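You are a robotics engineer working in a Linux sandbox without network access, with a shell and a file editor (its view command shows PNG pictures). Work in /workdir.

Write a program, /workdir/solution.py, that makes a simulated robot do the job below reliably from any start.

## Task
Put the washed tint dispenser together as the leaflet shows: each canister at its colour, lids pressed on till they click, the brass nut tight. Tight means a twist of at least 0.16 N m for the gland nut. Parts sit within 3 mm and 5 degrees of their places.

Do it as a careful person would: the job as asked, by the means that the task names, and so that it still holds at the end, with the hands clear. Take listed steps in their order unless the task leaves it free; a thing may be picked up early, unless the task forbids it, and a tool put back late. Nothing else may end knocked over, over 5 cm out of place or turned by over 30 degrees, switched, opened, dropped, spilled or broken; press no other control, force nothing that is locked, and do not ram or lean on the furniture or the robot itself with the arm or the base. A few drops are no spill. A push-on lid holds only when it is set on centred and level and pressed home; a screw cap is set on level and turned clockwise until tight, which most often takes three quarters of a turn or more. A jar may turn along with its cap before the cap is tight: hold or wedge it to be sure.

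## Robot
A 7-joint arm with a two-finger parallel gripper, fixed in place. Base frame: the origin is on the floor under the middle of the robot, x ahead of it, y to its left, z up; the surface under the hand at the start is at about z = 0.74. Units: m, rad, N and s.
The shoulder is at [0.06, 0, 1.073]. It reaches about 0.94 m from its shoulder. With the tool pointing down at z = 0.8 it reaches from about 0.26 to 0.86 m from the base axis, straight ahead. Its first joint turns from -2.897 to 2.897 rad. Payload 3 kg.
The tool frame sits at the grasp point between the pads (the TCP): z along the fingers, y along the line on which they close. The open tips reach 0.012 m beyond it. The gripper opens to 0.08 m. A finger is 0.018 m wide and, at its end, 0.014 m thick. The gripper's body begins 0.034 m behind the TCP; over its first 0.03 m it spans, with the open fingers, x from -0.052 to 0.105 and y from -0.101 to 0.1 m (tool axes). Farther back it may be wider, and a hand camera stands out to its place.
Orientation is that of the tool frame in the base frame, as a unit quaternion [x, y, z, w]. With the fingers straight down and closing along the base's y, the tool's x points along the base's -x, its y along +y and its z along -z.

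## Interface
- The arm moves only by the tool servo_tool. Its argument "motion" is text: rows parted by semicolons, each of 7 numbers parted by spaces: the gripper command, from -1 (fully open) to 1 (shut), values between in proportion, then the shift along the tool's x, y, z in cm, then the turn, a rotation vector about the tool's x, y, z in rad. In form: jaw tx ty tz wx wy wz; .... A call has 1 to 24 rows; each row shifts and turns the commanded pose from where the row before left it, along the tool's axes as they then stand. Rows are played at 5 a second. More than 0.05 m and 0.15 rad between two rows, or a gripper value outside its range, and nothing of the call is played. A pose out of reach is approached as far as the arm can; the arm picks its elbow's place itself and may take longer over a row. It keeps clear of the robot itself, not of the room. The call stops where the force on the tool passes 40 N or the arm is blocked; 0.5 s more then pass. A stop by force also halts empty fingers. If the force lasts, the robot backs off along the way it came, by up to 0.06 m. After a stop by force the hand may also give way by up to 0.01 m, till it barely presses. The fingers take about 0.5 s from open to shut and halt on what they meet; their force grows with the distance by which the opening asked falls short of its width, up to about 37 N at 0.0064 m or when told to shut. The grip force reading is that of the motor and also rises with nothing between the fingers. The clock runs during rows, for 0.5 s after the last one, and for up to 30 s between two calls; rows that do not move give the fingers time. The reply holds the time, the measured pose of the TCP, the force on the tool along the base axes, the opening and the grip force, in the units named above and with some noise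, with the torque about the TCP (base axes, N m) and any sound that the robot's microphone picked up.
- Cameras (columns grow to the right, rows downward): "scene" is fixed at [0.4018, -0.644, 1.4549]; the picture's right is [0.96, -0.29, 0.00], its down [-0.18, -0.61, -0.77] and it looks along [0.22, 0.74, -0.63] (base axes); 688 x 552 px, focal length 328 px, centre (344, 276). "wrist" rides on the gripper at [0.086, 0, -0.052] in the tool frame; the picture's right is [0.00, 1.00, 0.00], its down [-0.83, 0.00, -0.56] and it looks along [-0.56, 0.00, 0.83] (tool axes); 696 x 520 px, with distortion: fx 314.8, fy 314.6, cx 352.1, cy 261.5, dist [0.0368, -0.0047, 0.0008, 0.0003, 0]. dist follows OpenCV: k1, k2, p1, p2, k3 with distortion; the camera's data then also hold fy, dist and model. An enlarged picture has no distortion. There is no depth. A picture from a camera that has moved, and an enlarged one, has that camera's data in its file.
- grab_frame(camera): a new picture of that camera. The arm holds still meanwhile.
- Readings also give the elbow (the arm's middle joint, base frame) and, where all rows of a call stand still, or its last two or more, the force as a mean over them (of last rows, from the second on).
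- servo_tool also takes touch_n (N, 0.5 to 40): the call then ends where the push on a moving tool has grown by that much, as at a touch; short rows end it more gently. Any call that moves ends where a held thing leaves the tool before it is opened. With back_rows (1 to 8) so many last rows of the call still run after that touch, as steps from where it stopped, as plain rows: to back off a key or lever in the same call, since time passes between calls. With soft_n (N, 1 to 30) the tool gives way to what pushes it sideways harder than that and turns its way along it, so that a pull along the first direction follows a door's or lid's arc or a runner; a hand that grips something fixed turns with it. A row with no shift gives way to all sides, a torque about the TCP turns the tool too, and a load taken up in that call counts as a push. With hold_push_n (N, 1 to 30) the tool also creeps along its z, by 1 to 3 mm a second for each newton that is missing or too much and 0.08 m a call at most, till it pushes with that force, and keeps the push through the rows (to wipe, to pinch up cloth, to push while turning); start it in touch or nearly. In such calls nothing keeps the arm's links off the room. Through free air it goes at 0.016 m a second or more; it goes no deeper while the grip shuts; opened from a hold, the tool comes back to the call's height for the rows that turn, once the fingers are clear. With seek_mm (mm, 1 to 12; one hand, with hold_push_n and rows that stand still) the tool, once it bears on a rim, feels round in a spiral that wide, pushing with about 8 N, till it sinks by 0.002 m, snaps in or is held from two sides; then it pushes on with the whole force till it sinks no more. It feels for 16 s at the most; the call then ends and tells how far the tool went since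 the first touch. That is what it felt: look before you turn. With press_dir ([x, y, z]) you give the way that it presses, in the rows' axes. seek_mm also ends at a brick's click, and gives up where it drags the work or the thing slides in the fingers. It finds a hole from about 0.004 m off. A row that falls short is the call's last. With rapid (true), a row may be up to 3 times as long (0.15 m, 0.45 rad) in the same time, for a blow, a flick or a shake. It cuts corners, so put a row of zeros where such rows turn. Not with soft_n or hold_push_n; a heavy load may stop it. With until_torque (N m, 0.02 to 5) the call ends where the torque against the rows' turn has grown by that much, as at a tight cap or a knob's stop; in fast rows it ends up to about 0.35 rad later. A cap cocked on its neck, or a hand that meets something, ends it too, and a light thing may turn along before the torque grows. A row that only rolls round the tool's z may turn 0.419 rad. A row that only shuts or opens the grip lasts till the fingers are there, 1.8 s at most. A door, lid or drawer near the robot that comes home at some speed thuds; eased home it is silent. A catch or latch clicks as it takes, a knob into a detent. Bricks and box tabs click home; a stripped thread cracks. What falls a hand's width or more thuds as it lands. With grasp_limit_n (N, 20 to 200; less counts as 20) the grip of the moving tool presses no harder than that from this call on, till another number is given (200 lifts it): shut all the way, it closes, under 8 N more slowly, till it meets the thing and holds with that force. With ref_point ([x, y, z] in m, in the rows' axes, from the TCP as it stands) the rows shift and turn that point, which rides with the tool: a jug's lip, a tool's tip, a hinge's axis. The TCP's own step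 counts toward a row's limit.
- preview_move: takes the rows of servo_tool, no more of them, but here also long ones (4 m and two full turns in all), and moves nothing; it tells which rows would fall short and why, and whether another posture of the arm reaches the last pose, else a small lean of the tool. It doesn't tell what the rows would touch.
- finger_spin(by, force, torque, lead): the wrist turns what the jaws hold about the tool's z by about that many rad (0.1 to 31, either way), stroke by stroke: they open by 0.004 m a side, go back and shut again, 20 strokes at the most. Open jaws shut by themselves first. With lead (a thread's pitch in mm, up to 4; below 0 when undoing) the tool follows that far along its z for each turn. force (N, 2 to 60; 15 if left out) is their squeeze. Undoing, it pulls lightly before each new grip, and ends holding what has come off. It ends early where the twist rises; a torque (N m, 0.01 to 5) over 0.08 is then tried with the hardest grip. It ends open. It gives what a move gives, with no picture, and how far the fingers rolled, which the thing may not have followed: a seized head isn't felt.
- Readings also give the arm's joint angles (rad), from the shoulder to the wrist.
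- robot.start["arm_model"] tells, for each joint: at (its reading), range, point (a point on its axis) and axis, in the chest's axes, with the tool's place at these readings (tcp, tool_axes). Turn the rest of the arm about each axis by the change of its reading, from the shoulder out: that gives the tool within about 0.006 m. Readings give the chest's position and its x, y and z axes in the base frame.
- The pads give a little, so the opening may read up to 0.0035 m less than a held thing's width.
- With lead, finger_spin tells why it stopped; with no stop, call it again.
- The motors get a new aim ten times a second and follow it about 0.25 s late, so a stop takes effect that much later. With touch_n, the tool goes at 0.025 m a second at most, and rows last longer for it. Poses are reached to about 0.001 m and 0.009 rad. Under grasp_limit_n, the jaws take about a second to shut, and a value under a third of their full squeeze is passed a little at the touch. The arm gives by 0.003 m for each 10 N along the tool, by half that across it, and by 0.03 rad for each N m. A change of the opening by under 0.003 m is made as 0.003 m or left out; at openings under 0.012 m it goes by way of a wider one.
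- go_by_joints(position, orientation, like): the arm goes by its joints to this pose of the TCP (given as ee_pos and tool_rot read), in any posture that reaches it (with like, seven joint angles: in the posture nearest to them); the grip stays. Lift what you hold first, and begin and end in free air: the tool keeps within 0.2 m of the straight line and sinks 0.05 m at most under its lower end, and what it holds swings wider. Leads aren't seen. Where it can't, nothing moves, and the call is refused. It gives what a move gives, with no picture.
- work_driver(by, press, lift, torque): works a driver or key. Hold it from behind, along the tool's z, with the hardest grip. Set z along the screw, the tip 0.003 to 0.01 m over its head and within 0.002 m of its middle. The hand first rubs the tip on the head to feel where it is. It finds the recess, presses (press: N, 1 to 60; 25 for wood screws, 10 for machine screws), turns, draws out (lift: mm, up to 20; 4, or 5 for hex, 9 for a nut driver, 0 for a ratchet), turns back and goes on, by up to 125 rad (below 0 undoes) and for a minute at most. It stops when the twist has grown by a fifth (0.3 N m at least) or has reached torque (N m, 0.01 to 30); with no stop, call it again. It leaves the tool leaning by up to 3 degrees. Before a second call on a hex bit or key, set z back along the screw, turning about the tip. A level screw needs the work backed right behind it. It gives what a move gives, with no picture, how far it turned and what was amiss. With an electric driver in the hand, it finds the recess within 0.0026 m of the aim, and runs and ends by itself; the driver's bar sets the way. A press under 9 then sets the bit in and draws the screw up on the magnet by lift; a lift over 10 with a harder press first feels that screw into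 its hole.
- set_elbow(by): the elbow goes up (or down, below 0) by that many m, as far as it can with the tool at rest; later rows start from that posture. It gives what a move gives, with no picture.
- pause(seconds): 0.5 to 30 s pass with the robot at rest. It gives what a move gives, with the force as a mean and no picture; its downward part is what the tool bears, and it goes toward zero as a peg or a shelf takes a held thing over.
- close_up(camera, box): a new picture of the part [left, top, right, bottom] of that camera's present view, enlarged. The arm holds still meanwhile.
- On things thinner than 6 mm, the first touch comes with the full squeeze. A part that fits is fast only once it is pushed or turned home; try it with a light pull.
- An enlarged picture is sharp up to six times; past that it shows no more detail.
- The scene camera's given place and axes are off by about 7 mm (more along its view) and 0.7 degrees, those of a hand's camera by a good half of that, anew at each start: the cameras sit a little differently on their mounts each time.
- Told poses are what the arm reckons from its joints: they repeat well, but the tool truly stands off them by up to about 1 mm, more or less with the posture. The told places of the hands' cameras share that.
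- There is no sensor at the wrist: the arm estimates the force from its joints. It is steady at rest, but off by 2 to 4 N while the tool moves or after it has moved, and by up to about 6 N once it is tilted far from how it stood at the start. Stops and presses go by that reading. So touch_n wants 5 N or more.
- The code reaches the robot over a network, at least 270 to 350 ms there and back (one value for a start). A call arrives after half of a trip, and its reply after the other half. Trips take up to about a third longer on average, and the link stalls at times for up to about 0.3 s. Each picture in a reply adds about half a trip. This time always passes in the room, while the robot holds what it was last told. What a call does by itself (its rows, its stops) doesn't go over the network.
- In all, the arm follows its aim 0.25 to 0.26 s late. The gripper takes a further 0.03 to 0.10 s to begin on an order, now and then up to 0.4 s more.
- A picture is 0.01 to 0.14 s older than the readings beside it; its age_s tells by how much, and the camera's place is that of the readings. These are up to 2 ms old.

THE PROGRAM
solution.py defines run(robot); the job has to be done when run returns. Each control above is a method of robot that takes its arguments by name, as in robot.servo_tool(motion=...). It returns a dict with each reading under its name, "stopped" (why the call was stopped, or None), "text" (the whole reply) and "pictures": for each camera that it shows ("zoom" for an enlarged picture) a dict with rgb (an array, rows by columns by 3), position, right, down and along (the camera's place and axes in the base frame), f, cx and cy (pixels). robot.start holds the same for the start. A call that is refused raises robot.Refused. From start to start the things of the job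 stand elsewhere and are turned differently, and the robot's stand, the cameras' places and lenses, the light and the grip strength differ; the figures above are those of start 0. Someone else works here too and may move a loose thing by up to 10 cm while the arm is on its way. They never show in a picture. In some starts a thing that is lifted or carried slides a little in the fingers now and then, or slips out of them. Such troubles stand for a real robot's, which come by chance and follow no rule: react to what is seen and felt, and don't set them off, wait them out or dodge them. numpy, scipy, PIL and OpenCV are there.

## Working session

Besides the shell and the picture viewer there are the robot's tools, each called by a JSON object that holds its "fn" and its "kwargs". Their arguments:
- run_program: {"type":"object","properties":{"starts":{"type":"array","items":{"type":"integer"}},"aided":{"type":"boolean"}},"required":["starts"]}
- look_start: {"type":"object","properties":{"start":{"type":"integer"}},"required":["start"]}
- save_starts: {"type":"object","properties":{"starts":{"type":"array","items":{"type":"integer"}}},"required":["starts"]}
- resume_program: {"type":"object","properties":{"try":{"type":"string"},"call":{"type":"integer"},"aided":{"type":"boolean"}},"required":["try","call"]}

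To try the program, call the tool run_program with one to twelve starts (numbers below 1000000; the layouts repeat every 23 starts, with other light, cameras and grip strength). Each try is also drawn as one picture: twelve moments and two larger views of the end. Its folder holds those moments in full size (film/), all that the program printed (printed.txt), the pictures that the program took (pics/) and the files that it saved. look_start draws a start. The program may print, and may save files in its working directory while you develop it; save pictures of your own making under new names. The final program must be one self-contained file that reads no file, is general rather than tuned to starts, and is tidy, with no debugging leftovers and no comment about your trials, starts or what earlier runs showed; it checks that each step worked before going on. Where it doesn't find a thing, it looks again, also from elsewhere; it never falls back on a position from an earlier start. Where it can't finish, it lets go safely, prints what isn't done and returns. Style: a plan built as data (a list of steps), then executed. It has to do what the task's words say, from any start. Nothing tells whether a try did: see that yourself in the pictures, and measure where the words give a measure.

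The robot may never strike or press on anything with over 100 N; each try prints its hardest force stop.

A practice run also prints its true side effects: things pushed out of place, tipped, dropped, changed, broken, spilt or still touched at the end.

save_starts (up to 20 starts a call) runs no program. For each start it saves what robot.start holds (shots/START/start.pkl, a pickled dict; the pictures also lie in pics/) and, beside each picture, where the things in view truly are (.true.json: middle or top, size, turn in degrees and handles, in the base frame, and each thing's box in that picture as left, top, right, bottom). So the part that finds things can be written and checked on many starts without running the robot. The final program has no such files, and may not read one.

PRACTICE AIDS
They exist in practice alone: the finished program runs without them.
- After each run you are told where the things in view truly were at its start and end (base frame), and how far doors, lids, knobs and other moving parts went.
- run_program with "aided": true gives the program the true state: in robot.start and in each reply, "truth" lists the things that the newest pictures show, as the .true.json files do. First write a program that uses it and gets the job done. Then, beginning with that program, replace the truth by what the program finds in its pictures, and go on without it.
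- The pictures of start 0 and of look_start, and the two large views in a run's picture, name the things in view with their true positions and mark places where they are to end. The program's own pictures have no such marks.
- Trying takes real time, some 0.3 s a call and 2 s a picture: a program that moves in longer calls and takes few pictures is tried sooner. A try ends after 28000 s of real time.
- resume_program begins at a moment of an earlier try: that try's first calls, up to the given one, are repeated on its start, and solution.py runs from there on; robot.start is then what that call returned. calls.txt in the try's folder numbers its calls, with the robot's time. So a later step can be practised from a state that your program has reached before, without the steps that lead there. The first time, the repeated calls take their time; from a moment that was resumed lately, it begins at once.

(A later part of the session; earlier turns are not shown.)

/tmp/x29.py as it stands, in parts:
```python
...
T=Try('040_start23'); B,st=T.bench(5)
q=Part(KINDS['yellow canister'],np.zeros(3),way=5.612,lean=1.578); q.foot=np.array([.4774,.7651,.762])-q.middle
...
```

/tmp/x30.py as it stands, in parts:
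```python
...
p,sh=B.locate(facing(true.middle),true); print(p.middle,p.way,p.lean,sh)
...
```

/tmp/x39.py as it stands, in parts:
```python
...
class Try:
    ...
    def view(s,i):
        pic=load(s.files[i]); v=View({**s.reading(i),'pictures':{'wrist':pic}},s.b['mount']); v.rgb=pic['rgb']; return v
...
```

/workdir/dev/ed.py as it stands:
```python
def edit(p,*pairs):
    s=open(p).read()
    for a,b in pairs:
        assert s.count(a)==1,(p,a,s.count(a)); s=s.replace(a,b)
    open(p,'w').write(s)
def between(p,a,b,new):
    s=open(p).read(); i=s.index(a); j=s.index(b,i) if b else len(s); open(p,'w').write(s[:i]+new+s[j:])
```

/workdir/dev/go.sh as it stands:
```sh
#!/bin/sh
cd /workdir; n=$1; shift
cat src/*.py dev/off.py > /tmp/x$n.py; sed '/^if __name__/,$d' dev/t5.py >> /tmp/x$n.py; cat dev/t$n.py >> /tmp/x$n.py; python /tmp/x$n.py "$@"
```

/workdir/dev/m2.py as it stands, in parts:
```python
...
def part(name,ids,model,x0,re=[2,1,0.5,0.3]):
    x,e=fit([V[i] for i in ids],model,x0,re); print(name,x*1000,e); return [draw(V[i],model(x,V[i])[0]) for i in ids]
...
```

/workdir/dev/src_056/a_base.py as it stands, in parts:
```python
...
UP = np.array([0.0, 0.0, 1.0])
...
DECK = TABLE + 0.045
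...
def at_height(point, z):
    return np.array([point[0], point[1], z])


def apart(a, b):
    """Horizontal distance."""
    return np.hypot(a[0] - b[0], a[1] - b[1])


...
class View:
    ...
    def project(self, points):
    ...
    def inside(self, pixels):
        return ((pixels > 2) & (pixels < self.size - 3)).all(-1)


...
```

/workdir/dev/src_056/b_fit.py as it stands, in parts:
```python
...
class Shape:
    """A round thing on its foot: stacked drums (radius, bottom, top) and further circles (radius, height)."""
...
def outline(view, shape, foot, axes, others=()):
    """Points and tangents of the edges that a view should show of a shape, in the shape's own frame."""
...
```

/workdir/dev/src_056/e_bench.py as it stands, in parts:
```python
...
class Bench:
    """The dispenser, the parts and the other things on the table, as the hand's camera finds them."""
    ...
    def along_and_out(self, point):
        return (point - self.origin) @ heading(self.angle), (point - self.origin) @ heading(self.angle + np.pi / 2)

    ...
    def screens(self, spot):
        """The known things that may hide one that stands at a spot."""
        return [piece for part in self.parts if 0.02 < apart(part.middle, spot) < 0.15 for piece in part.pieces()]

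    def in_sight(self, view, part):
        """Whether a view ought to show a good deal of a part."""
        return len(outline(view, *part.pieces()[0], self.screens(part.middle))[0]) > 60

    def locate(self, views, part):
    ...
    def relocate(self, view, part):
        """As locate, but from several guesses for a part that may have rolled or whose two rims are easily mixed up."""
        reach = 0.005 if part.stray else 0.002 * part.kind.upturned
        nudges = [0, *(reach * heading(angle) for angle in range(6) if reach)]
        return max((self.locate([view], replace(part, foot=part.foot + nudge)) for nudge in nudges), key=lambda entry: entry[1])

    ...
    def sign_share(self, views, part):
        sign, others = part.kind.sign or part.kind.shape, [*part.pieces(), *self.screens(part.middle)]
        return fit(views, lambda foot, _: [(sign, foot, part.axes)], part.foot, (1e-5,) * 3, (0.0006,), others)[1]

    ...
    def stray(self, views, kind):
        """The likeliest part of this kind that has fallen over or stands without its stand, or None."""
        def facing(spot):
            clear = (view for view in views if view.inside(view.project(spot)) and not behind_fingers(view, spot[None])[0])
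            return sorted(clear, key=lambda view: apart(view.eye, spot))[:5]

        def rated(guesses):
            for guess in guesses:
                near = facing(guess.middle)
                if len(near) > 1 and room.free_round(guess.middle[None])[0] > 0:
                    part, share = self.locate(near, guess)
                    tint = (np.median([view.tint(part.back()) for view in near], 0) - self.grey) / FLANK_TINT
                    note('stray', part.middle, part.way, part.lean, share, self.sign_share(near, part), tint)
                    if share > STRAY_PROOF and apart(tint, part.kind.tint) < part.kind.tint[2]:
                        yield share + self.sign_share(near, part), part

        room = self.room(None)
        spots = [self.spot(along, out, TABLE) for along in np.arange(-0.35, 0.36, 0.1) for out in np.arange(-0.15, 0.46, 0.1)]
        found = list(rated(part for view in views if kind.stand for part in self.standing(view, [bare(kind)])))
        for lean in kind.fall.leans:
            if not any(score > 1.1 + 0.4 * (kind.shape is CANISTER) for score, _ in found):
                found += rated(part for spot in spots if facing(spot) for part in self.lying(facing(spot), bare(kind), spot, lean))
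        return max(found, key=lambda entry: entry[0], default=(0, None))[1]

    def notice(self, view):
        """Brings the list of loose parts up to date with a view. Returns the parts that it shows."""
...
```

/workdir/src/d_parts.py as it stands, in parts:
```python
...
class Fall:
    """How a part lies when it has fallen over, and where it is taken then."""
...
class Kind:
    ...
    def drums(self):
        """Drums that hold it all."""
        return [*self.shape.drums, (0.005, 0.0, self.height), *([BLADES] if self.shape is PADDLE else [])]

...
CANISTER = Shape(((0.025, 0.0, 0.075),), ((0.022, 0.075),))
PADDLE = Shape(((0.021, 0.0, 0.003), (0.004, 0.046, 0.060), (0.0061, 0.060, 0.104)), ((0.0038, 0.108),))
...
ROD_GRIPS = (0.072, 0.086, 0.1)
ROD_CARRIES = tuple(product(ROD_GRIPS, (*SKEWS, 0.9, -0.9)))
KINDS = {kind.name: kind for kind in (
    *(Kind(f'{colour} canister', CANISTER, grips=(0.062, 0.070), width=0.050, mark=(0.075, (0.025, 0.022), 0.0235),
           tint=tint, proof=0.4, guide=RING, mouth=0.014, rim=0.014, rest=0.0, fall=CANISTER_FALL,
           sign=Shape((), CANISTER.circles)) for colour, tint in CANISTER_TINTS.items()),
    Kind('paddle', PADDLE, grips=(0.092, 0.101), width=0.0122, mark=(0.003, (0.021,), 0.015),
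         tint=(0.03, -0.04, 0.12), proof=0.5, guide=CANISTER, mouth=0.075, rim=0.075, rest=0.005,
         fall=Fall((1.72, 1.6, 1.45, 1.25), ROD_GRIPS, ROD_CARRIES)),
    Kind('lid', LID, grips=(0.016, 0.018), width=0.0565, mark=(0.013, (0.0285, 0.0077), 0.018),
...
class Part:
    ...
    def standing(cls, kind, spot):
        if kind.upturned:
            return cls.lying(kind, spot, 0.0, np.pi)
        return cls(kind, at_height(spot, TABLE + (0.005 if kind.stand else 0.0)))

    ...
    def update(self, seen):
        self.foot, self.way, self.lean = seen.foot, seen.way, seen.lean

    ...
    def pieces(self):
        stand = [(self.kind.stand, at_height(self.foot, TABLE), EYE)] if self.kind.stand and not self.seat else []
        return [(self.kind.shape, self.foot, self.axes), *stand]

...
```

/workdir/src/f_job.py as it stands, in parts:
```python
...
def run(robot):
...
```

{"fn": "run_program", "kwargs": {"starts": [45,46,47,48,49,50,51,52,53,54]}}

```text
start 45: the program ran to its end; ended at 1194 s after 660 calls; force stops 0; side effects: none; picture: runs/056_start45/film.png
truly, at the start (base frame, m): red tint canister middle [0.845, 0.065, 0.777], turned -156.0 degrees; stirring paddle middle [0.492, 0.265, 0.794], turned 130.0 degrees; yellow tint canister middle [0.792, -0.181, 0.777], turned 26.0 degrees; stirring paddle middle [0.381, -0.055, 0.794], turned 72.0 degrees; blue tint canister middle [0.755, 0.1, 0.777], turned -74.0 degrees; stirring paddle middle [0.366, 0.243, 0.794], turned -163.0 degrees; pump plunger middle [0.442, 0.082, 0.801], turned -161.0 degrees; canister lid middle [0.856, 0.193, 0.746], turned -144.0 degrees; canister lid middle [0.569, 0.224, 0.746], turned 96.0 degrees; canister lid middle [0.542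, 0.12, 0.746], turned -102.0 degrees; gland nut middle [0.445, 0.157, 0.747], turned -85.0 degrees; plunger holder middle [0.442, 0.082, 0.755], turned -161.0 degrees
truly, at the end (base frame, m): red tint canister middle [0.662, -0.015, 0.822], turned -148.0 degrees; stirring paddle middle [0.512, -0.015, 0.844], turned 97.0 degrees; yellow tint canister middle [0.587, -0.015, 0.822], turned 17.0 degrees; stirring paddle middle [0.662, -0.016, 0.844], turned 107.0 degrees; blue tint canister middle [0.512, -0.015, 0.822], turned -76.0 degrees; stirring paddle middle [0.586, -0.015, 0.844], turned 153.0 degrees; pump plunger middle [0.438, -0.015, 0.841], turned 162.0 degrees; canister lid middle [0.512, -0.015, 0.858], turned -130.0 degrees; canister lid middle [0.587, -0.015, 0.858], turned 70.0 degrees; canister lid middle [0.662, -0.015, 0.858], turned -124.0 degrees; gland nut middle [0.438, -0.015, 0.852], turned -109.0 degrees; plunger holder middle [0.442, 0.082, 0.755], turned -161.0 degrees; leaflet middle [0.489, -0.228, 0.873], turned -176.0 degrees
truly, parts that move: light switch rocker turns from -7 (shut) to 7 (open) degrees: 7 at the start, 7 to 7 on the way, 7 at the end

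start 46: the program ran to its end; ended at 1193 s after 652 calls; force stops 0; side effects: none; picture: runs/056_start46/film.png
truly, at the start (base frame, m): red tint canister middle [0.372, 0.68, 0.777], turned -136.0 degrees; stirring paddle middle [0.534, 0.246, 0.794], turned -114.0 degrees; yellow tint canister middle [0.526, 0.726, 0.777], turned -59.0 degrees; stirring paddle middle [0.607, 0.174, 0.794], turned 129.0 degrees; blue tint canister middle [0.459, 0.591, 0.777], turned -51.0 degrees; stirring paddle middle [0.624, 0.392, 0.794], turned 119.0 degrees; pump plunger middle [0.797, 0.285, 0.801], turned -48.0 degrees; canister lid middle [0.324, 0.446, 0.746], turned -103.0 degrees; canister lid middle [0.469, 0.309, 0.746], turned 113.0 degrees; canister lid middle [0.506, 0.423, 0.746], turned 40.0 degrees; gland nut middle [0.466, 0.48, 0.747], turned -33.0 degrees; short post middle [0.237, 0.668, 0.783], turned -45.0 degrees; short post middle [0.279, 0.711, 0.783], turned -45.0 degrees
truly, at the end (base frame, m): red tint canister middle [0.568, 0.584, 0.822], turned -153.0 degrees; stirring paddle middle [0.62, 0.531, 0.844], turned -95.0 degrees; yellow tint canister middle [0.621, 0.531, 0.822], turned 25.0 degrees; stirring paddle middle [0.673, 0.477, 0.844], turned 147.0 degrees; blue tint canister middle [0.674, 0.478, 0.822], turned -9.0 degrees; stirring paddle middle [0.568, 0.583, 0.844], turned 135.0 degrees; pump plunger middle [0.726, 0.426, 0.841], turned -25.0 degrees; canister lid middle [0.621, 0.531, 0.858], turned -97.0 degrees; canister lid middle [0.674, 0.478, 0.858], turned 137.0 degrees; canister lid middle [0.568, 0.584, 0.858], turned 53.0 degrees; gland nut middle [0.726, 0.426, 0.852], turned -24.0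 degrees; leaflet middle [0.86, 0.586, 0.873], turned -52.0 degrees; plunger holder middle [0.797, 0.285, 0.755], turned -48.0 degrees

start 47: the program ran to its end; ended at 1243 s after 686 calls; force stops 0; side effects: none; picture: runs/056_start47/film.png
truly, at the start (base frame, m): red tint canister middle [0.551, 0.039, 0.777], turned -52.0 degrees; stirring paddle middle [0.588, -0.335, 0.794], turned -113.0 degrees; yellow tint canister middle [0.728, 0.082, 0.777], turned -104.0 degrees; stirring paddle middle [0.527, -0.257, 0.794], turned 62.0 degrees; blue tint canister middle [0.555, -0.062, 0.777], turned 73.0 degrees; stirring paddle middle [0.67, -0.43, 0.794], turned -175.0 degrees; pump plunger middle [0.757, -0.325, 0.801], turned -68.0 degrees; canister lid middle [0.48, 0.145, 0.746], turned -160.0 degrees; canister lid middle [0.45, -0.027, 0.746], turned 160.0 degrees; canister lid middle [0.442, -0.195, 0.746], turned -152.0 degrees; gland nut middle [0.601, -0.149, 0.747], turned 105.0 degrees
truly, at the end (base frame, m): red tint canister middle [0.715, -0.038, 0.822], turned -59.0 degrees; stirring paddle middle [0.714, -0.038, 0.844], turned -83.0 degrees; yellow tint canister middle [0.715, -0.113, 0.822], turned -99.0 degrees; stirring paddle middle [0.714, -0.113, 0.844], turned 79.0 degrees; blue tint canister middle [0.715, -0.189, 0.822], turned 93.0 degrees; stirring paddle middle [0.715, -0.19, 0.844], turned 164.0 degrees; pump plunger middle [0.715, -0.262, 0.841], turned -67.0 degrees; canister lid middle [0.715, -0.189, 0.858], turned -134.0 degrees; canister lid middle [0.715, -0.113, 0.858], turned -176.0 degrees; canister lid middle [0.715, -0.038, 0.858], turned -115.0 degrees; gland nut middle [0.715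, -0.262, 0.852], turned 149.0 degrees; plunger holder middle [0.757, -0.325, 0.755], turned -68.0 degrees; leaflet middle [0.925, -0.112, 0.873], turned -92.0 degrees
lid (blue seat): it slipped out of the fingers

start 48: the program ran to its end; ended at 1139 s after 657 calls; force stops 0; side effects: none; picture: runs/056_start48/film.png
truly, at the start (base frame, m): red tint canister middle [0.4, 0.729, 0.777], turned -30.0 degrees; stirring paddle middle [0.554, 0.125, 0.794], turned -37.0 degrees; yellow tint canister middle [0.35, 0.602, 0.777], turned -31.0 degrees; stirring paddle middle [0.771, 0.347, 0.794], turned 109.0 degrees; blue tint canister middle [0.412, 0.524, 0.777], turned -19.0 degrees; stirring paddle middle [0.633, 0.349, 0.794], turned -152.0 degrees; pump plunger middle [0.695, 0.288, 0.801], turned -7.0 degrees; canister lid middle [0.297, 0.444, 0.746], turned -33.0 degrees; canister lid middle [0.363, 0.293, 0.746], turned -93.0 degrees; canister lid middle [0.538, 0.447, 0.746], turned 142.0 degrees; gland nut middle [0.51, 0.349, 0.747], turned 122.0 degrees; plunger holder middle [0.695, 0.288, 0.755], turned -7.0 degrees
truly, at the end (base frame, m): red tint canister middle [0.533, 0.549, 0.822], turned -68.0 degrees; stirring paddle middle [0.639, 0.443, 0.844], turned -11.0 degrees; yellow tint canister middle [0.586, 0.497, 0.822], turned -37.0 degrees; stirring paddle middle [0.585, 0.496, 0.844], turned 164.0 degrees; blue tint canister middle [0.639, 0.443, 0.822], turned 7.0 degrees; stirring paddle middle [0.533, 0.548, 0.844], turned -67.0 degrees; pump plunger middle [0.691, 0.391, 0.841], turned 18.0 degrees; canister lid middle [0.586, 0.497, 0.858], turned -29.0 degrees; canister lid middle [0.639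, 0.443, 0.858], turned -77.0 degrees; canister lid middle [0.533, 0.549, 0.858], turned -174.0 degrees; gland nut middle [0.691, 0.391, 0.852], turned 140.0 degrees; leaflet middle [0.795, 0.557, 0.873], turned -45.0 degrees; plunger holder middle [0.695, 0.288, 0.755], turned -7.0 degrees

start 49: the program ran to its end; ended at 1248 s after 706 calls; force stops 0; side effects: none; picture: runs/056_start49/film.png
truly, at the start (base frame, m): red tint canister middle [0.414, 0.617, 0.777], turned -34.0 degrees; stirring paddle middle [0.884, 0.361, 0.794], turned 88.0 degrees; yellow tint canister middle [0.521, 0.652, 0.777], turned -44.0 degrees; stirring paddle middle [0.649, 0.211, 0.794], turned -116.0 degrees; blue tint canister middle [0.478, 0.51, 0.777], turned -20.0 degrees; stirring paddle middle [0.54, 0.321, 0.794], turned -82.0 degrees; pump plunger middle [0.69, 0.307, 0.801], turned -32.0 degrees; canister lid middle [0.292, 0.433, 0.746], turned -133.0 degrees; canister lid middle [0.401, 0.309, 0.746], turned -124.0 degrees; canister lid middle [0.508, 0.406, 0.746], turned 107.0 degrees; gland nut middle [0.624, 0.437, 0.747], turned 123.0 degrees; short post middle [0.272, 0.633, 0.783], turned -45.0 degrees; short post middle [0.315, 0.675, 0.783], turned -45.0 degrees
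truly, at the end (base frame, m): red tint canister middle [0.604, 0.549, 0.822], turned -49.0 degrees; stirring paddle middle [0.709, 0.444, 0.844], turned 61.0 degrees; yellow tint canister middle [0.656, 0.496, 0.822], turned -36.0 degrees; stirring paddle middle [0.656, 0.495, 0.844], turned -98.0 degrees; blue tint canister middle [0.71, 0.443, 0.822], turned 1.0 degrees; stirring paddle middle [0.603, 0.547, 0.844], turned -71.0 degrees; pump plunger middle [0.761, 0.391, 0.841], turned -35.0 degrees; canister lid middle [0.71, 0.443, 0.858], turned -131.0 degrees; canister lid middle [0.656, 0.496, 0.858], turned -150.0 degrees; canister lid middle [0.604, 0.549, 0.858], turned 126.0 degrees; gland nut middle [0.762, 0.391, 0.852], turned 177.0 degrees; plunger holder middle [0.69, 0.307, 0.755], turned -32.0 degrees; leaflet middle [0.755, 0.687, 0.873], turned -37.0 degrees
lid (yellow seat): it is no longer where it was

start 50: the program ran to its end; ended at 1199 s after 658 calls; force stops 0; side effects: none; picture: runs/056_start50/film.png
truly, at the start (base frame, m): red tint canister middle [0.28, 0.663, 0.777], turned -53.0 degrees; stirring paddle middle [0.739, 0.296, 0.794], turned 154.0 degrees; yellow tint canister middle [0.479, 0.705, 0.777], turned -11.0 degrees; stirring paddle middle [0.518, 0.378, 0.794], turned 131.0 degrees; blue tint canister middle [0.396, 0.627, 0.777], turned -41.0 degrees; stirring paddle middle [0.517, 0.22, 0.794], turned 62.0 degrees; pump plunger middle [0.62, 0.235, 0.801], turned -44.0 degrees; canister lid middle [0.182, 0.523, 0.746], turned -27.0 degrees; canister lid middle [0.346, 0.557, 0.746], turned 151.0 degrees; canister lid middle [0.296, 0.394, 0.746], turned -93.0 degrees; gland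 nut middle [0.51, 0.469, 0.747], turned -98.0 degrees; short post middle [0.166, 0.668, 0.783], turned -45.0 degrees
truly, at the end (base frame, m): red tint canister middle [0.498, 0.585, 0.822], turned -71.0 degrees; stirring paddle middle [0.604, 0.479, 0.844], turned 173.0 degrees; yellow tint canister middle [0.551, 0.532, 0.822], turned 14.0 degrees; stirring paddle middle [0.497, 0.584, 0.844], turned 142.0 degrees; blue tint canister middle [0.604, 0.479, 0.822], turned -121.0 degrees; stirring paddle middle [0.55, 0.531, 0.844], turned 85.0 degrees; pump plunger middle [0.656, 0.427, 0.841], turned -33.0 degrees; canister lid middle [0.604, 0.479, 0.858], turned -37.0 degrees; canister lid middle [0.498, 0.585, 0.858], turned 165.0 degrees; canister lid middle [0.551, 0.532, 0.858], turned -90.0 degrees; gland nut middle [0.655, 0.426, 0.852], turned -52.0 degrees; leaflet middle [0.797, 0.579, 0.873], turned -43.0 degrees; plunger holder middle [0.62, 0.235, 0.755], turned -44.0 degrees
blue canister (blue seat): it is no longer where it was

start 51: the program ran to its end; ended at 1217 s after 713 calls; force stops 0; side effects: none; picture: runs/056_start51/film.png
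truly, at the start (base frame, m): red tint canister middle [0.691, 0.116, 0.777], turned -102.0 degrees; stirring paddle middle [0.645, -0.333, 0.794], turned -149.0 degrees; yellow tint canister middle [0.836, 0.02, 0.777], turned -22.0 degrees; stirring paddle middle [0.72, -0.283, 0.794], turned 137.0 degrees; blue tint canister middle [0.707, -0.032, 0.777], turned -79.0 degrees; stirring paddle middle [0.581, -0.19, 0.794], turned 176.0 degrees; pump plunger middle [0.845, -0.386, 0.801], turned -80.0 degrees; canister lid middle [0.512, 0.021, 0.746], turned -70.0 degrees; canister lid middle [0.517, -0.109, 0.746], turned 41.0 degrees; canister lid middle [0.671, -0.16, 0.746], turned -27.0 degrees; gland nut middle [0.558, -0.261, 0.747], turned 105.0 degrees; short post middle [0.64, 0.205, 0.783], turned -90.0 degrees; short post middle [0.7, 0.205, 0.783], turned -90.0 degrees; long post middle [0.76, 0.205, 0.811], turned -90.0 degrees; post holder middle [0.73, 0.205, 0.75], turned -90.0 degrees; short shelf middle [0.705, 0.293, 0.745], turned 0.0 degrees
truly, at the end (base frame, m): red tint canister middle [0.814, -0.088, 0.822], turned -119.0 degrees; stirring paddle middle [0.813, -0.239, 0.844], turned -134.0 degrees; yellow tint canister middle [0.814, -0.163, 0.822], turned -6.0 degrees; stirring paddle middle [0.813, -0.089, 0.844], turned 153.0 degrees; blue tint canister middle [0.814, -0.239, 0.822], turned -63.0 degrees; pump plunger middle [0.815, -0.312, 0.841], turned -94.0 degrees; canister lid middle [0.814, -0.239, 0.858], turned -53.0 degrees; canister lid middle [0.814, -0.163, 0.858], turned 72.0 degrees; canister lid middle [0.814, -0.088, 0.858], turned 4.0 degrees; gland nut middle [0.815, -0.312, 0.852], turned 58.0 degrees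; plunger holder middle [0.845, -0.386, 0.755], turned -80.0 degrees; leaflet middle [0.995, -0.187, 0.873], turned -92.0 degrees

start 52: the program ran to its end; ended at 1128 s after 615 calls; force stops 0; side effects: none; picture: runs/056_start52/film.png
truly, at the start (base frame, m): red tint canister middle [0.637, 0.157, 0.777], turned -143.0 degrees; stirring paddle middle [0.565, -0.449, 0.794], turned -61.0 degrees; yellow tint canister middle [0.729, 0.041, 0.777], turned -138.0 degrees; stirring paddle middle [0.742, -0.325, 0.794], turned -15.0 degrees; blue tint canister middle [0.605, 0.046, 0.777], turned 124.0 degrees; stirring paddle middle [0.538, -0.274, 0.794], turned 90.0 degrees; pump plunger middle [0.643, -0.372, 0.801], turned -95.0 degrees; canister lid middle [0.448, 0.1, 0.746], turned -74.0 degrees; canister lid middle [0.441, -0.065, 0.746], turned -118.0 degrees; canister lid middle [0.608, -0.092, 0.746], turned 175.0 degrees; gland nut middle [0.476, -0.223, 0.747], turned -47.0 degrees
truly, at the end (base frame, m): red tint canister middle [0.715, -0.039, 0.822], turned -161.0 degrees; stirring paddle middle [0.715, -0.188, 0.844], turned -37.0 degrees; yellow tint canister middle [0.716, -0.113, 0.822], turned 149.0 degrees; stirring paddle middle [0.715, -0.039, 0.844], turned 31.0 degrees; blue tint canister middle [0.716, -0.188, 0.822], turned 140.0 degrees; stirring paddle middle [0.715, -0.114, 0.844], turned 110.0 degrees; pump plunger middle [0.716, -0.262, 0.841], turned -85.0 degrees; canister lid middle [0.716, -0.188, 0.858], turned -67.0 degrees; canister lid middle [0.716, -0.113, 0.858], turned -88.0 degrees; canister lid middle [0.715, -0.039, 0.858], turned -156.0 degrees; gland nut middle [0.715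, -0.262, 0.852], turned 1.0 degrees; plunger holder middle [0.643, -0.372, 0.755], turned -95.0 degrees; leaflet middle [0.898, -0.041, 0.873], turned -84.0 degrees
truly, parts that move: light switch rocker turns from -7 (shut) to 7 (open) degrees: 7 at the start, 7 to 7 on the way, 7 at the end

start 53: the program ran to its end; ended at 1105 s after 641 calls; force stops 0; side effects: none; picture: runs/056_start53/film.png
truly, at the start (base frame, m): red tint canister middle [0.672, 0.184, 0.777], turned 97.0 degrees; stirring paddle middle [0.62, -0.362, 0.794], turned -162.0 degrees; yellow tint canister middle [0.808, 0.143, 0.777], turned 163.0 degrees; stirring paddle middle [0.511, -0.244, 0.794], turned -81.0 degrees; blue tint canister middle [0.737, 0.064, 0.777], turned 92.0 degrees; stirring paddle middle [0.494, -0.401, 0.794], turned 165.0 degrees; pump plunger middle [0.622, -0.278, 0.801], turned -109.0 degrees; canister lid middle [0.595, 0.085, 0.746], turned 100.0 degrees; canister lid middle [0.49, 0.06, 0.746], turned -1.0 degrees; canister lid middle [0.582, -0.015, 0.746], turned -145.0 degrees; gland nut middle [0.585, -0.195, 0.747], turned -156.0 degrees; short post middle [0.54, 0.255, 0.783], turned -90.0 degrees; short post middle [0.6, 0.255, 0.783], turned -90.0 degrees; long post middle [0.66, 0.255, 0.811], turned -90.0 degrees; post holder middle [0.63, 0.255, 0.75], turned -90.0 degrees; short shelf middle [0.605, 0.343, 0.745], turned 0.0 degrees
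truly, at the end (base frame, m): red tint canister middle [0.714, -0.038, 0.822], turned 70.0 degrees; stirring paddle middle [0.715, -0.039, 0.844], turned -100.0 degrees; yellow tint canister middle [0.716, -0.112, 0.822], turned -172.0 degrees; stirring paddle middle [0.715, -0.112, 0.844], turned -61.0 degrees; blue tint canister middle [0.716, -0.188, 0.822], turned 100.0 degrees; stirring paddle middle [0.715, -0.188, 0.844], turned -169.0 degrees; pump plunger middle [0.715, -0.262, 0.841], turned -104.0 degrees; canister lid middle [0.716, -0.112, 0.858], turned 111.0 degrees; canister lid middle [0.716, -0.188, 0.858], turned 13.0 degrees; canister lid middle [0.715, -0.038, 0.859], turned -131.0 degrees; gland nut middle [0.715, -0.262, 0.852], turned -122.0 degrees; plunger holder middle [0.622, -0.278, 0.755], turned -109.0 degrees; leaflet middle [0.916, -0.131, 0.873], turned -95.0 degrees
truly, parts that move: light switch rocker turns from -7 (shut) to 7 (open) degrees: 7 at the start, 7 to 7 on the way, 7 at the end

start 54: the program ran to its end; ended at 1307 s after 754 calls; force stops 0; side effects: none; picture: runs/056_start54/film.png
truly, at the start (base frame, m): red tint canister middle [0.511, 0.576, 0.777], turned 95.0 degrees; stirring paddle middle [0.639, 0.133, 0.794], turned -20.0 degrees; yellow tint canister middle [0.634, 0.658, 0.777], turned -128.0 degrees; stirring paddle middle [0.497, 0.293, 0.794], turned 84.0 degrees; blue tint canister middle [0.58, 0.504, 0.777], turned 159.0 degrees; stirring paddle middle [0.856, 0.042, 0.794], turned 28.0 degrees; pump plunger middle [0.714, 0.169, 0.801], turned -53.0 degrees; canister lid middle [0.39, 0.438, 0.746], turned 138.0 degrees; canister lid middle [0.517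, 0.407, 0.746], turned 21.0 degrees; canister lid middle [0.605, 0.318, 0.746], turned 75.0 degrees; gland nut middle [0.686, 0.359, 0.747], turned -139.0 degrees
truly, at the end (base frame, m): red tint canister middle [0.674, 0.479, 0.822], turned 82.0 degrees; stirring paddle middle [0.674, 0.478, 0.844], turned 7.0 degrees; yellow tint canister middle [0.726, 0.425, 0.822], turned -47.0 degrees; stirring paddle middle [0.725, 0.425, 0.844], turned 82.0 degrees; blue tint canister middle [0.779, 0.372, 0.822], turned -165.0 degrees; stirring paddle middle [0.779, 0.372, 0.844], turned 51.0 degrees; pump plunger middle [0.832, 0.32, 0.841], turned 73.0 degrees; canister lid middle [0.779, 0.372, 0.858], turned 51.0 degrees; canister lid middle [0.726, 0.425, 0.858], turned 42.0 degrees; canister lid middle [0.674, 0.479, 0.858], turned 105.0 degrees; gland nut middle [0.832, 0.32, 0.852], turned 168.0 degrees; leaflet middle [0.9, 0.52, 0.873], turned -44.0 degrees; plunger holder middle [0.714, 0.169, 0.755], turned -53.0 degrees
truly, parts that move: light switch rocker turns from -7 (shut) to 7 (open) degrees: 7 at the start, 7 to 7 on the way, 7 at the end
```

```bash
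cd /workdir; grep -E "=====|sits|TROUBLE|REMEDY|move" runs/056_start51/log.txt | cut -c1-120 | sed -n 1,40p; for s in 45 46 47 48 49 50 52 53 54; do echo "$s: $(grep -E 'SURVEY' runs/056_start$s/log.txt | cut -c1-30) remedies $(grep -c REMEDY runs/056_start$s/log.txt) moves $(grep -c ' move ' runs/056_start$s/log.txt) gapes $(grep gapes runs/056_start$s/log.txt | awk '$5<1{print $6}' | sort -n | head -2 | tr '\n' ' ')"; done
```

```text
74 ===== red canister red
117 sits 0.960 [-0.4 -0.3 -0.4]
119 ===== yellow canister yellow
160 sits 0.974 [-0.6 -0.7 -0.2]
162 ===== blue canister blue
195 sits 0.970 [-0.5 -0.9 -0.3]
197 ===== paddle red
238 sits 0.760 [-0.8 -0.5 -0.3]
240 ===== paddle yellow
278 sits 0.686 [-1.1 0.2 0.2]
280 ===== paddle blue
321 sits 0.783 [-0.6 -0.2 -0.1]
323 ===== lid red
368 sits 0.819 [0.3 0.3 -0.5]
370 ===== lid yellow
423 sits 0.789 [0.2 0.4 -0.1]
425 ===== lid blue
486 sits 0.793 [0.1 0.1 -0.3]
488 ===== plunger barrel
524 REMEDY {'force': 10, 'twist': 0.25} 0.0137 [-0.7 0.3 -13.7] None
531 sits 0.819 [-0.1 -0.1 -1.0]
533 ===== nut barrel
711 sits 0.779 [0.3 -0.5 -0.2]
45: 70 SURVEY 0.757 12 13 lid[0.27 remedies 2 moves 0 gapes 0.936 0.947 
46: 71 SURVEY 0.806 11 15 remedies 1 moves 0 gapes 0.953 0.973 
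47: 73 SURVEY 0.790 12 14 lid[0.09 remedies 2 moves 0 gapes 0.869 1.026 
48: 72 SURVEY 0.825 11 12 remedies 1 moves 0 gapes 0.935 0.961 
49: 73 SURVEY 0.791 11 12 remedies 2 moves 0 gapes 0.829 0.922 
50: 74 SURVEY 0.751 11 12 remedies 0 moves 0 gapes 0.799 0.896 
52: 75 SURVEY 0.791 11 15 remedies 0 moves 0 gapes -0.394 0.897 
53: 82 SURVEY 0.795 11 12 remedies 0 moves 0 gapes 0.962 0.971 
54: 72 SURVEY 0.782 11 12 remedies 0 moves 0 gapes -0.342 0.868 
```

View /workdir/runs/056_start51/film.png

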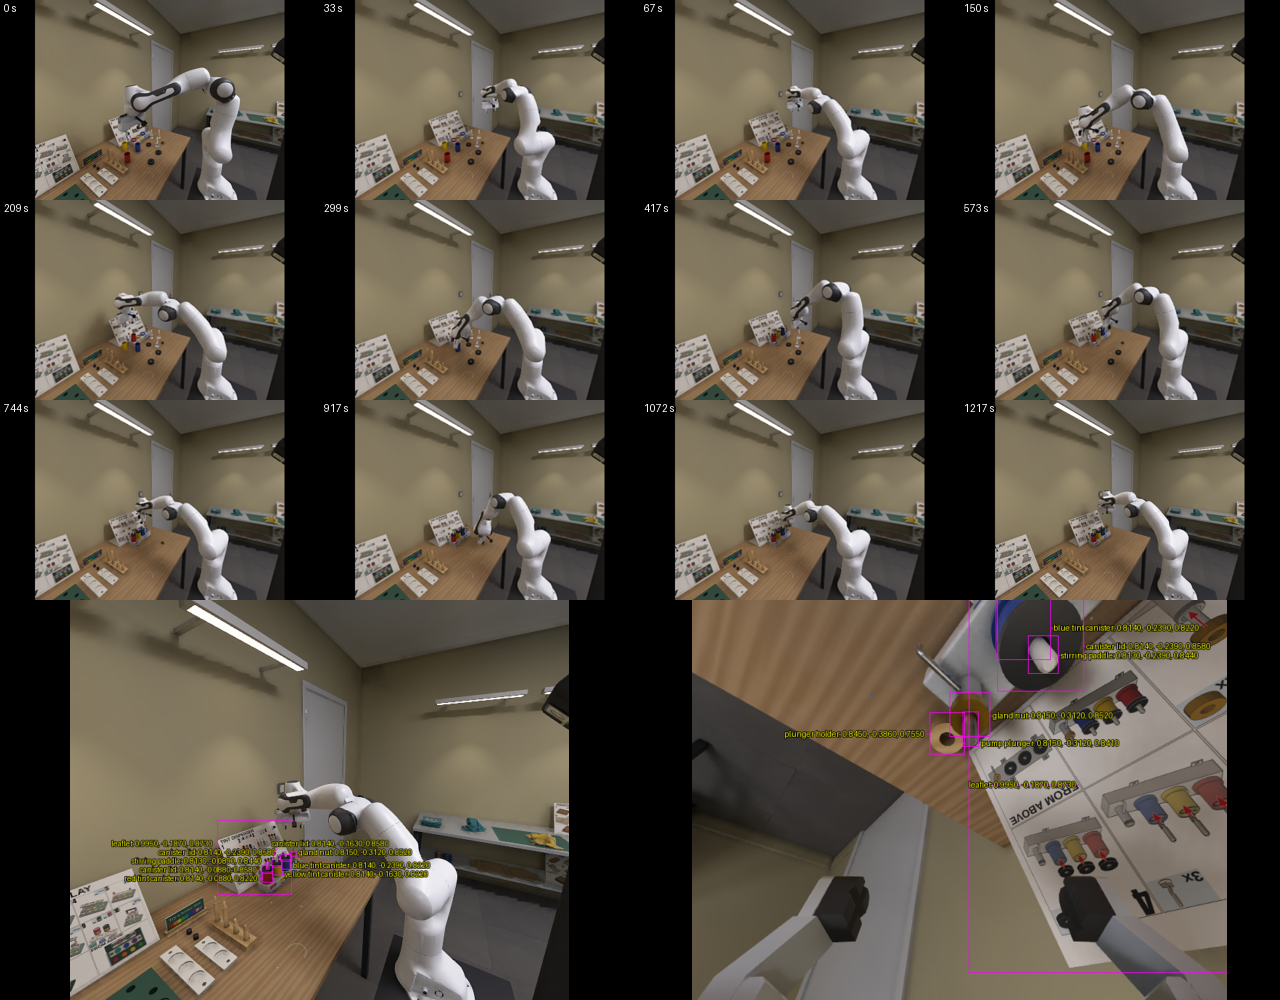

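```bash
cd /workdir; grep -h SURVEY runs/056_start45/log.txt runs/056_start47/log.txt runs/049_start42/log.txt; grep -h SURVEY runs/04[0-9]*/log.txt runs/056*/log.txt | awk '{print $4}' | sort | uniq -c; cat > dev/t40.py <<'EOF'
import collections
for d in sorted(glob.glob('/workdir/runs/0[45]*')):
    try: T = Try(os.path.basename(d))
    except Exception: continue
    if not T.S or T.S[0][0] < 30: continue
    P = T.S[0][4]['parts']; c = collections.Counter(n for n, f, s in P)
    if len(P) != 11:
        B = Bench(None); B.__dict__.update(T.b)
        print(d[-11:], [(n, np.round(f, 3).tolist(), np.round(B.along_and_out(f), 2).tolist()) for n, f, s in P if c[n] != (3 if n in ('lid', 'paddle') else 1)])
EOF
sh dev/go.sh 40
```

```text
70 SURVEY 0.757 12 13 lid[0.27 0.21] paddle[-0.09  0.28] paddle[-0.22  0.26] lid[-0.02  0.24] nut[-0.14  0.17] paddle[-0.2  -0.17] paddle[-0.21 -0.04] plunger[-0.15  0.1 ] lid[-0.04  0.14] blue canister[0.17 0.12] red canister[0.26 0.08] yellow canister[ 0.2  -0.17]
73 SURVEY 0.790 12 14 lid[0.09 0.27] lid[0.26 0.24] paddle[-0.09  0.26] paddle[-0.14  0.19] paddle[-0.32  0.05] paddle[-0.22  0.13] plunger[-0.21 -0.04] nut[-0.04  0.11] blue canister[0.05 0.16] paddle[0.46 0.14] red canister[0.15 0.16] yellow canister[ 0.19 -0.01]
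72 SURVEY 0.785 12 16 lid[0.26 0.26] lid[0.08 0.31] paddle[-0.21  0.26] paddle[-0.07  0.19] plunger[-0.27 -0.01] paddle[-0.06  0.12] lid[0.14 0.15] nut[0.03 0.15] paddle[0.46 0.15] red canister[0.23 0.06] blue canister[ 0.18 -0.05] yellow canister[ 0.25 -0.18]
     30 11
      8 12
      1 13
041_start17 [('paddle', [0.497, 0.229, 0.74], [-0.09, 0.24]), ('paddle', [0.26, -0.207, 0.74], [-0.33, -0.19]), ('paddle', [0.427, 0.081, 0.74], [-0.16, 0.1]), ('paddle', [0.527, 0.068, 0.74], [-0.06, 0.08])]
042_start28 [('paddle', [0.581, -0.189, 0.74], [-0.03, 0.23]), ('paddle', [0.645, -0.333, 0.74], [-0.17, 0.17]), ('paddle', [0.719, -0.284, 0.74], [-0.12, 0.1]), ('paddle', [0.669, 0.383, 0.74], [0.55, 0.15])]
047_start38 [('paddle', [0.402, -0.232, 0.74], [-0.07, 0.31]), ('paddle', [0.655, -0.321, 0.74], [-0.16, 0.06]), ('paddle', [0.623, -0.179, 0.74], [-0.02, 0.09]), ('paddle', [0.569, 0.384, 0.74], [0.55, 0.15])]
047_start41 [('paddle', [0.433, -0.195, 0.74], [-0.08, 0.28]), ('paddle', [0.48, -0.09, 0.74], [0.02, 0.24]), ('paddle', [0.49, -0.447, 0.74], [-0.33, 0.23]), ('paddle', [0.804, -0.29, 0.74], [-0.18, -0.09]), ('paddle', [0.571, 0.344, 0.74], [0.46, 0.14])]
047_start42 [('paddle', [0.453, -0.32, 0.74], [-0.21, 0.26]), ('paddle', [0.523, -0.181, 0.74], [-0.07, 0.19]), ('paddle', [0.595, -0.176, 0.74], [-0.06, 0.12]), ('paddle', [0.57, 0.342, 0.74], [0.46, 0.15])]
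049_start17 [('paddle', [0.497, 0.229, 0.74], [-0.09, 0.24]), ('paddle', [0.259, -0.206, 0.74], [-0.33, -0.19]), ('paddle', [0.426, 0.081, 0.74], [-0.16, 0.1]), ('paddle', [0.527, 0.068, 0.74], [-0.06, 0.08])]
049_start42 [('paddle', [0.454, -0.32, 0.74], [-0.21, 0.26]), ('paddle', [0.523, -0.181, 0.74], [-0.07, 0.19]), ('paddle', [0.595, -0.176, 0.74], [-0.06, 0.12]), ('paddle', [0.57, 0.342, 0.74], [0.46, 0.15])]
/054_start5 [('paddle', [0.58, -0.189, 0.74], [-0.03, 0.23]), ('paddle', [0.643, -0.333, 0.74], [-0.17, 0.17]), ('paddle', [0.718, -0.284, 0.74], [-0.12, 0.1]), ('paddle', [0.668, 0.384, 0.74], [0.55, 0.15])]
056_start45 [('paddle', [0.494, 0.265, 0.74], [-0.09, 0.28]), ('paddle', [0.368, 0.243, 0.74], [-0.22, 0.26]), ('paddle', [0.387, -0.19, 0.74], [-0.2, -0.17]), ('paddle', [0.382, -0.056, 0.74], [-0.21, -0.04])]
056_start47 [('lid', [0.449, -0.028, 0.74], [0.09, 0.27]), ('lid', [0.48, 0.144, 0.74], [0.26, 0.24]), ('paddle', [0.457, -0.2, 0.74], [-0.09, 0.26]), ('paddle', [0.526, -0.258, 0.74], [-0.14, 0.19]), ('paddle', [0.669, -0.431, 0.74], [-0.32, 0.05]), ('paddle', [0.587, -0.336, 0.74], [-0.22, 0.13]), ('paddle', [0.571, 0.344, 0.74], [0.46, 0.14])]
056_start51 [('paddle', [0.581, -0.19, 0.74], [-0.03, 0.23]), ('paddle', [0.646, -0.333, 0.74], [-0.17, 0.17]), ('paddle', [0.72, -0.284, 0.74], [-0.12, 0.1]), ('paddle', [0.669, 0.382, 0.74], [0.55, 0.15])]
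```

```bash
cd /workdir; cat > dev/t41.py <<'EOF'
from multiprocessing import Pool
SH = Shape(PADDLE.drums[2:], PADDLE.circles)
def one(run):
    T = Try(run); s = int(run.split('start')[1]); B = Bench(None); B.__dict__.update(T.b)
    import re
    real = [f for n, f, _ in T.S[0][4]['parts'] if n == 'paddle' and -0.4 < B.along_and_out(f)[0] < 0.1 and B.along_and_out(f)[1] > -0.12 and apart(f, (0.457, -0.2)) > 0.005]
    end = [e[0] for e in T.S if e[2] == 'paddle' and e[1] == 'take'][0]; out = []
    for i in T.frames:
        if i < end:
            v = T.view(i)
            for g in B.standing(v, [KINDS['paddle']]):
                B.parts = []; p, share = B.relocate(v, g)
                if share > 0.4:
                    sg = B.sign_share([v], replace(p, kind=replace(p.kind, sign=SH)))
                    out.append((s, i, any(apart(p.foot, f) < 0.01 for f in real), share, sg, *p.foot[:2]))
    return out
R = np.array(sum(Pool(2).map(one, ['056_start%d' % s for s in range(45, 55)]), []))
a = R[(R[:, 2] == 1) & (R[:, 3] > 0.5)]; print(len(a), 'real sign pct', np.percentile(a[:, 4], (0, 1, 2, 5, 10, 25, 50)).round(2), 'share', np.percentile(R[R[:, 2] == 1][:, 3], (5, 10, 25, 50)).round(2))
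print(R[R[:, 2] == 0].round(2))
EOF
sh dev/go.sh 41
```

```text
317 real sign pct [0.   0.   0.   0.   0.29 0.57 0.66] share [0.54 0.58 0.64 0.68]
[[ 45.    60.     0.     0.52   0.     0.39  -0.19]
 [ 45.    60.     0.     0.41   0.     0.43  -0.23]
 [ 45.    63.     0.     0.45   0.     0.55   0.12]
 [ 45.   164.     0.     0.43   0.28   0.44   0.03]
 [ 46.    31.     0.     0.45   0.24   0.13   0.81]
 [ 46.    37.     0.     0.43   0.     0.33   0.45]
 [ 46.    40.     0.     0.47   0.     0.34   0.46]
 [ 46.    49.     0.     0.45   0.     0.93   0.48]
 [ 46.    55.     0.     0.44   0.7    0.92   0.39]
 [ 46.    61.     0.     0.41   0.38   0.76   0.59]
 [ 46.    70.     0.     0.43   0.     0.19   0.75]
 [ 46.    93.     0.     0.46   0.     0.75   0.76]
 [ 46.    93.     0.     0.6    0.     0.76   0.79]
 [ 46.   164.     0.     0.41   0.     0.68   0.69]
 [ 47.    12.     0.     0.4    0.11   0.75  -0.33]
 [ 47.    15.     0.     0.46   0.     0.93  -0.15]
 [ 47.    32.     0.     0.55   0.     0.49   0.15]
 [ 47.    32.     0.     0.41   0.29   0.58   0.34]
 [ 47.    32.     0.     0.44   0.3    0.64   0.43]
 [ 47.    38.     0.     0.49   0.     0.47  -0.02]
 [ 47.    44.     0.     0.55   0.     0.46  -0.2 ]
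 [ 47.    72.     0.     0.5    0.2    0.57   0.34]
 [ 47.    96.     0.     0.4    0.     0.88  -0.05]
 [ 47.   145.     0.     0.58   0.     0.92  -0.31]
 [ 47.   171.     0.     0.45   0.     0.97  -0.18]
 [ 47.   184.     0.     0.53   0.     0.97  -0.14]
 [ 48.     2.     0.     0.48   0.42   0.71   0.61]
 [ 48.     8.     0.     0.41   0.51   0.63   0.54]
 [ 48.    32.     0.     0.44   0.18   0.14   0.82]
 [ 48.    32.     0.     0.4    0.28   0.16   0.72]
 [ 48.    35.     0.     0.4    0.18   0.16   0.72]
 [ 48.    41.     0.     0.42   0.33   0.71   0.61]
 [ 48.    68.     0.     0.41   0.2    0.21   0.76]
 [ 48.    71.     0.     0.4    0.06   0.16   0.72]
 [ 48.    80.     0.     0.48   0.     0.18   0.87]
 [ 48.    84.     0.     0.45   0.     0.19   0.8 ]
 [ 48.    90.     0.     0.44   0.     0.19   0.87]
 [ 48.   123.     0.     0.41   0.     0.21   0.77]
 [ 48.   133.     0.     0.46   0.     0.21   0.76]
 [ 48.   174.     0.     0.5    0.27   0.75   0.43]
 [ 49.    33.     0.     0.4    0.22   0.17   0.78]
 [ 49.    39.     0.     0.42   0.32   0.67   0.73]
 [ 49.    72.     0.     0.48   0.19   0.23   0.72]
 [ 49.    78.     0.     0.42   0.     0.32   0.79]
 [ 49.    82.     0.     0.46   0.     0.28   0.77]
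 [ 49.    92.     0.     0.63   0.     0.26   0.88]
 [ 49.   122.     0.     0.43   0.     0.66   0.89]
 [ 49.   132.     0.     0.71   0.     0.8    0.76]
 [ 49.   151.     0.     0.48   0.     0.81   0.74]
 [ 49.   170.     0.     0.41   0.     0.7    0.7 ]
 [ 49.   177.     0.     0.46   0.     0.84   0.66]
 [ 49.   191.     0.     0.44   0.     0.57   0.52]
 [ 50.    73.     0.     0.43   0.     0.12   0.75]
 [ 50.    78.     0.     0.42   0.     0.17   0.8 ]
 [ 50.    82.     0.     0.4    0.18   0.12   0.76]
 [ 50.    86.     0.     0.45   0.     0.12   0.76]
 [ 50.    92.     0.     0.44   0.18   0.17   0.8 ]
 [ 50.    92.     0.     0.45   0.     0.34   0.57]
 [ 51.    34.     0.     0.41   0.26   0.67   0.29]
 [ 51.    34.     0.     0.41   0.28   0.74   0.38]
 [ 51.    57.     0.     0.45   0.53   0.92  -0.36]
 [ 51.    63.     0.     0.46   0.     1.09  -0.27]
 [ 51.    67.     0.     0.43   0.46   0.92  -0.13]
 [ 51.    73.     0.     0.66   0.     0.67   0.38]
 [ 51.    83.     0.     0.46   0.     0.74   0.3 ]
 [ 51.   100.     0.     0.42   0.     0.95  -0.12]
 [ 51.   194.     0.     0.41   0.     1.03  -0.23]
 [ 52.    33.     0.     0.45   0.2    0.64   0.43]
 [ 52.    39.     0.     0.53   0.     0.46   0.1 ]
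 [ 52.    42.     0.     0.42   0.     0.87   0.09]
 [ 52.    64.     0.     0.47   0.61   0.83  -0.13]
 [ 52.    70.     0.     0.47   0.27   0.57   0.35]
 [ 52.    74.     0.     0.42   0.     0.57   0.34]
 [ 52.    80.     0.     0.4    0.19   0.64   0.35]
 [ 52.    84.     0.     0.43   0.     0.64   0.35]
 [ 52.    98.     0.     0.44   0.     0.8    0.15]
 [ 52.   116.     0.     0.41   0.     0.88  -0.09]
 [ 52.   149.     0.     0.41   0.     0.9   -0.12]
 [ 52.   192.     0.     0.44   0.     0.9   -0.21]
 [ 53.    12.     0.     0.46   0.     0.89  -0.25]
 [ 53.    19.     0.     0.45   0.09   0.75  -0.34]
 [ 53.    40.     0.     0.4    0.25   0.58   0.34]
 [ 53.    40.     0.     0.42   0.18   0.64   0.43]
 [ 53.    43.     0.     0.41   0.14   0.57   0.34]
 [ 53.    71.     0.     0.41   0.     0.6    0.07]
 [ 53.    71.     0.     0.41   0.25   0.68  -0.31]
 [ 53.    81.     0.     0.42   0.33   0.57   0.34]
 [ 53.    87.     0.     0.44   0.26   0.57   0.34]
 [ 53.   101.     0.     0.43   0.     0.7    0.43]
 [ 53.   141.     0.     0.43   0.     0.91  -0.28]
 [ 53.   190.     0.     0.45   0.     0.91  -0.18]
 [ 53.   190.     0.     0.43   0.     0.95  -0.17]
 [ 54.     2.     0.     0.44   0.42   0.81   0.57]
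 [ 54.    32.     0.     0.43   0.28   0.29   0.75]
 [ 54.    41.     0.     0.46   0.41   0.81   0.57]
 [ 54.    80.     0.     0.41   0.18   0.3    0.65]
 [ 54.   171.     0.     0.44   0.     0.94   0.38]]
```

```bash
cd /workdir; python - <<'EOF'
import sys; sys.path.insert(0,'dev')
from ed import edit
edit('src/d_parts.py',("""         fall=Fall((1.72, 1.6, 1.45, 1.25), ROD_GRIPS, ROD_CARRIES)),""","""         fall=Fall((1.72, 1.6, 1.45, 1.25), ROD_GRIPS, ROD_CARRIES), sign=Shape(PADDLE.drums[2:], PADDLE.circles)),"""))
edit('src/e_bench.py',
("""        \"\"\"Whether a view ought to show a good deal of a part.\"\"\"
        return len(outline(view, *part.pieces()[0], self.screens(part.middle))[0]) > 60
""","""        \"\"\"Whether a view ought to show a good deal of a part, and of its sign.\"\"\"
        return all(len(outline(view, shape, part.foot, part.axes, self.screens(part.middle))[0]) > least
                   for shape, least in ((part.kind.shape, 60), (part.kind.sign or part.kind.shape, 45)))
"""),
("""yield share + self.sign_share(near, part), part""","""yield share, part"""),
("""            if not any(score > 1.1 + 0.4 * (kind.shape is CANISTER) for score, _ in found):""","""            if not any(share > 0.6 for share, _ in found):"""))
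EOF
cat > dev/t42.py <<'EOF'
from multiprocessing import Pool
import collections
def one(run):
    T = Try(run); B = Bench(None); B.__dict__.update(T.b); B.parts = []
    for i in T.frames:
        if 3 < i < T.S[0][0]: B.notice(T.view(i))
    c = collections.Counter((p.kind.name, p.kind.upturned) for p in B.parts)
    return run, len(B.parts), [(k, n) for k, n in c.items() if n != (3 if k[0] in ('lid', 'paddle') else 1) or k[1]]
for r in Pool(2).map(one, sys.argv[1:]): print(r)
EOF
sh dev/go.sh 42 $(cd runs; ls -d 054* 056*)
```

```text
('054_start1', 11, [])
('054_start13', 10, [(('paddle', False), 2)])
('054_start5', 11, [])
('054_start8', 11, [])
('056_start45', 11, [])
('056_start46', 11, [])
('056_start47', 11, [])
('056_start48', 11, [])
('056_start49', 11, [])
('056_start50', 11, [])
('056_start51', 11, [])
('056_start52', 11, [])
('056_start53', 11, [])
('056_start54', 11, [])
```

```bash
cd /workdir; cat > dev/t43.py <<'EOF'
T = Try('054_start13'); B = Bench(None); B.__dict__.update(T.b); B.parts = []
for f in ((0.323, 0.006), (0.429, 0.305), (0.415, 0.047)):
    print(B.along_and_out(at_height(f, DECK)))
    for i in T.frames:
        if i < T.S[0][0]:
            v = T.view(i); g = Part.standing(KINDS['paddle'], f)
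            if v.inside(v.project(g.foot)):
                p, share = B.relocate(v, g); print(i, v.project(g.foot).round(), v.project(g.foot + 0.108 * UP).round(), '%.2f %.2f' % (share, B.sign_share([v], p)), B.in_sight(v, p), any(apart(q.foot, f) < 0.01 for q in B.standing(v, [g.kind])))
EOF
sh dev/go.sh 43
```

```text
(np.float64(-0.26401113760912254), np.float64(0.02143769051565123))
5 [ 94. 126.] [-54. 172.] 0.66 0.80 False True
15 [605. 165.] [738. 225.] 0.54 0.64 False True
20 [174.  13.] [ 92. -41.] 0.67 0.00 False False
47 [303.  81.] [285.  78.] 0.84 0.68 True True
50 [286. 148.] [264. 168.] 0.83 0.68 True True
56 [311. 357.] [297. 405.] 0.69 0.70 True True
59 [323. 354.] [314. 400.] 0.70 0.70 True True
62 [331. 431.] [325. 500.] 0.67 0.74 True False
65 [337. 513.] [333. 607.] 0.43 0.00 False False
(np.float64(-0.15823134397141256), np.float64(0.320515665729413))
2 [663.  88.] [795.  87.] 0.63 0.00 False False
15 [519. 391.] [563. 480.] 0.00 0.00 False False
20 [332. 269.] [327. 311.] 0.66 0.56 True True
23 [426. 146.] [454. 153.] 0.79 0.64 True True
44 [567. 127.] [648. 140.] 0.59 0.57 True True
47 [520. 226.] [571. 267.] 0.66 0.68 True True
50 [473. 286.] [506. 338.] 0.58 0.51 True True
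56 [ 71. 328.] [-29. 368.] 0.65 0.67 False False
59 [ 85. 308.] [-10. 342.] 0.67 0.64 True False
62 [103. 382.] [ 17. 440.] 0.66 0.67 True False
65 [118. 465.] [ 42. 548.] 0.00 0.00 False False
(np.float64(-0.172041354133256), np.float64(0.06250542636025581))
2 [409.  86.] [433.  86.] 0.73 0.71 True True
5 [222. 116.] [151. 157.] 0.72 0.83 True True
12 [420. 103.] [464.  55.] 0.60 0.78 True True
15 [498. 242.] [559. 321.] 0.35 0.69 True True
20 [166. 119.] [ 93. 116.] 0.68 0.80 True True
44 [341.  72.] [337.  66.] 0.88 0.87 True True
47 [327. 176.] [320. 204.] 0.72 0.55 True True
50 [302. 228.] [288. 268.] 0.64 0.69 True True
56 [266. 299.] [237. 329.] 0.59 0.77 True True
59 [283. 293.] [260. 320.] 0.58 0.74 True False
62 [294. 372.] [276. 424.] 0.56 0.71 True True
65 [303. 457.] [287. 535.] 0.55 0.72 False False
```

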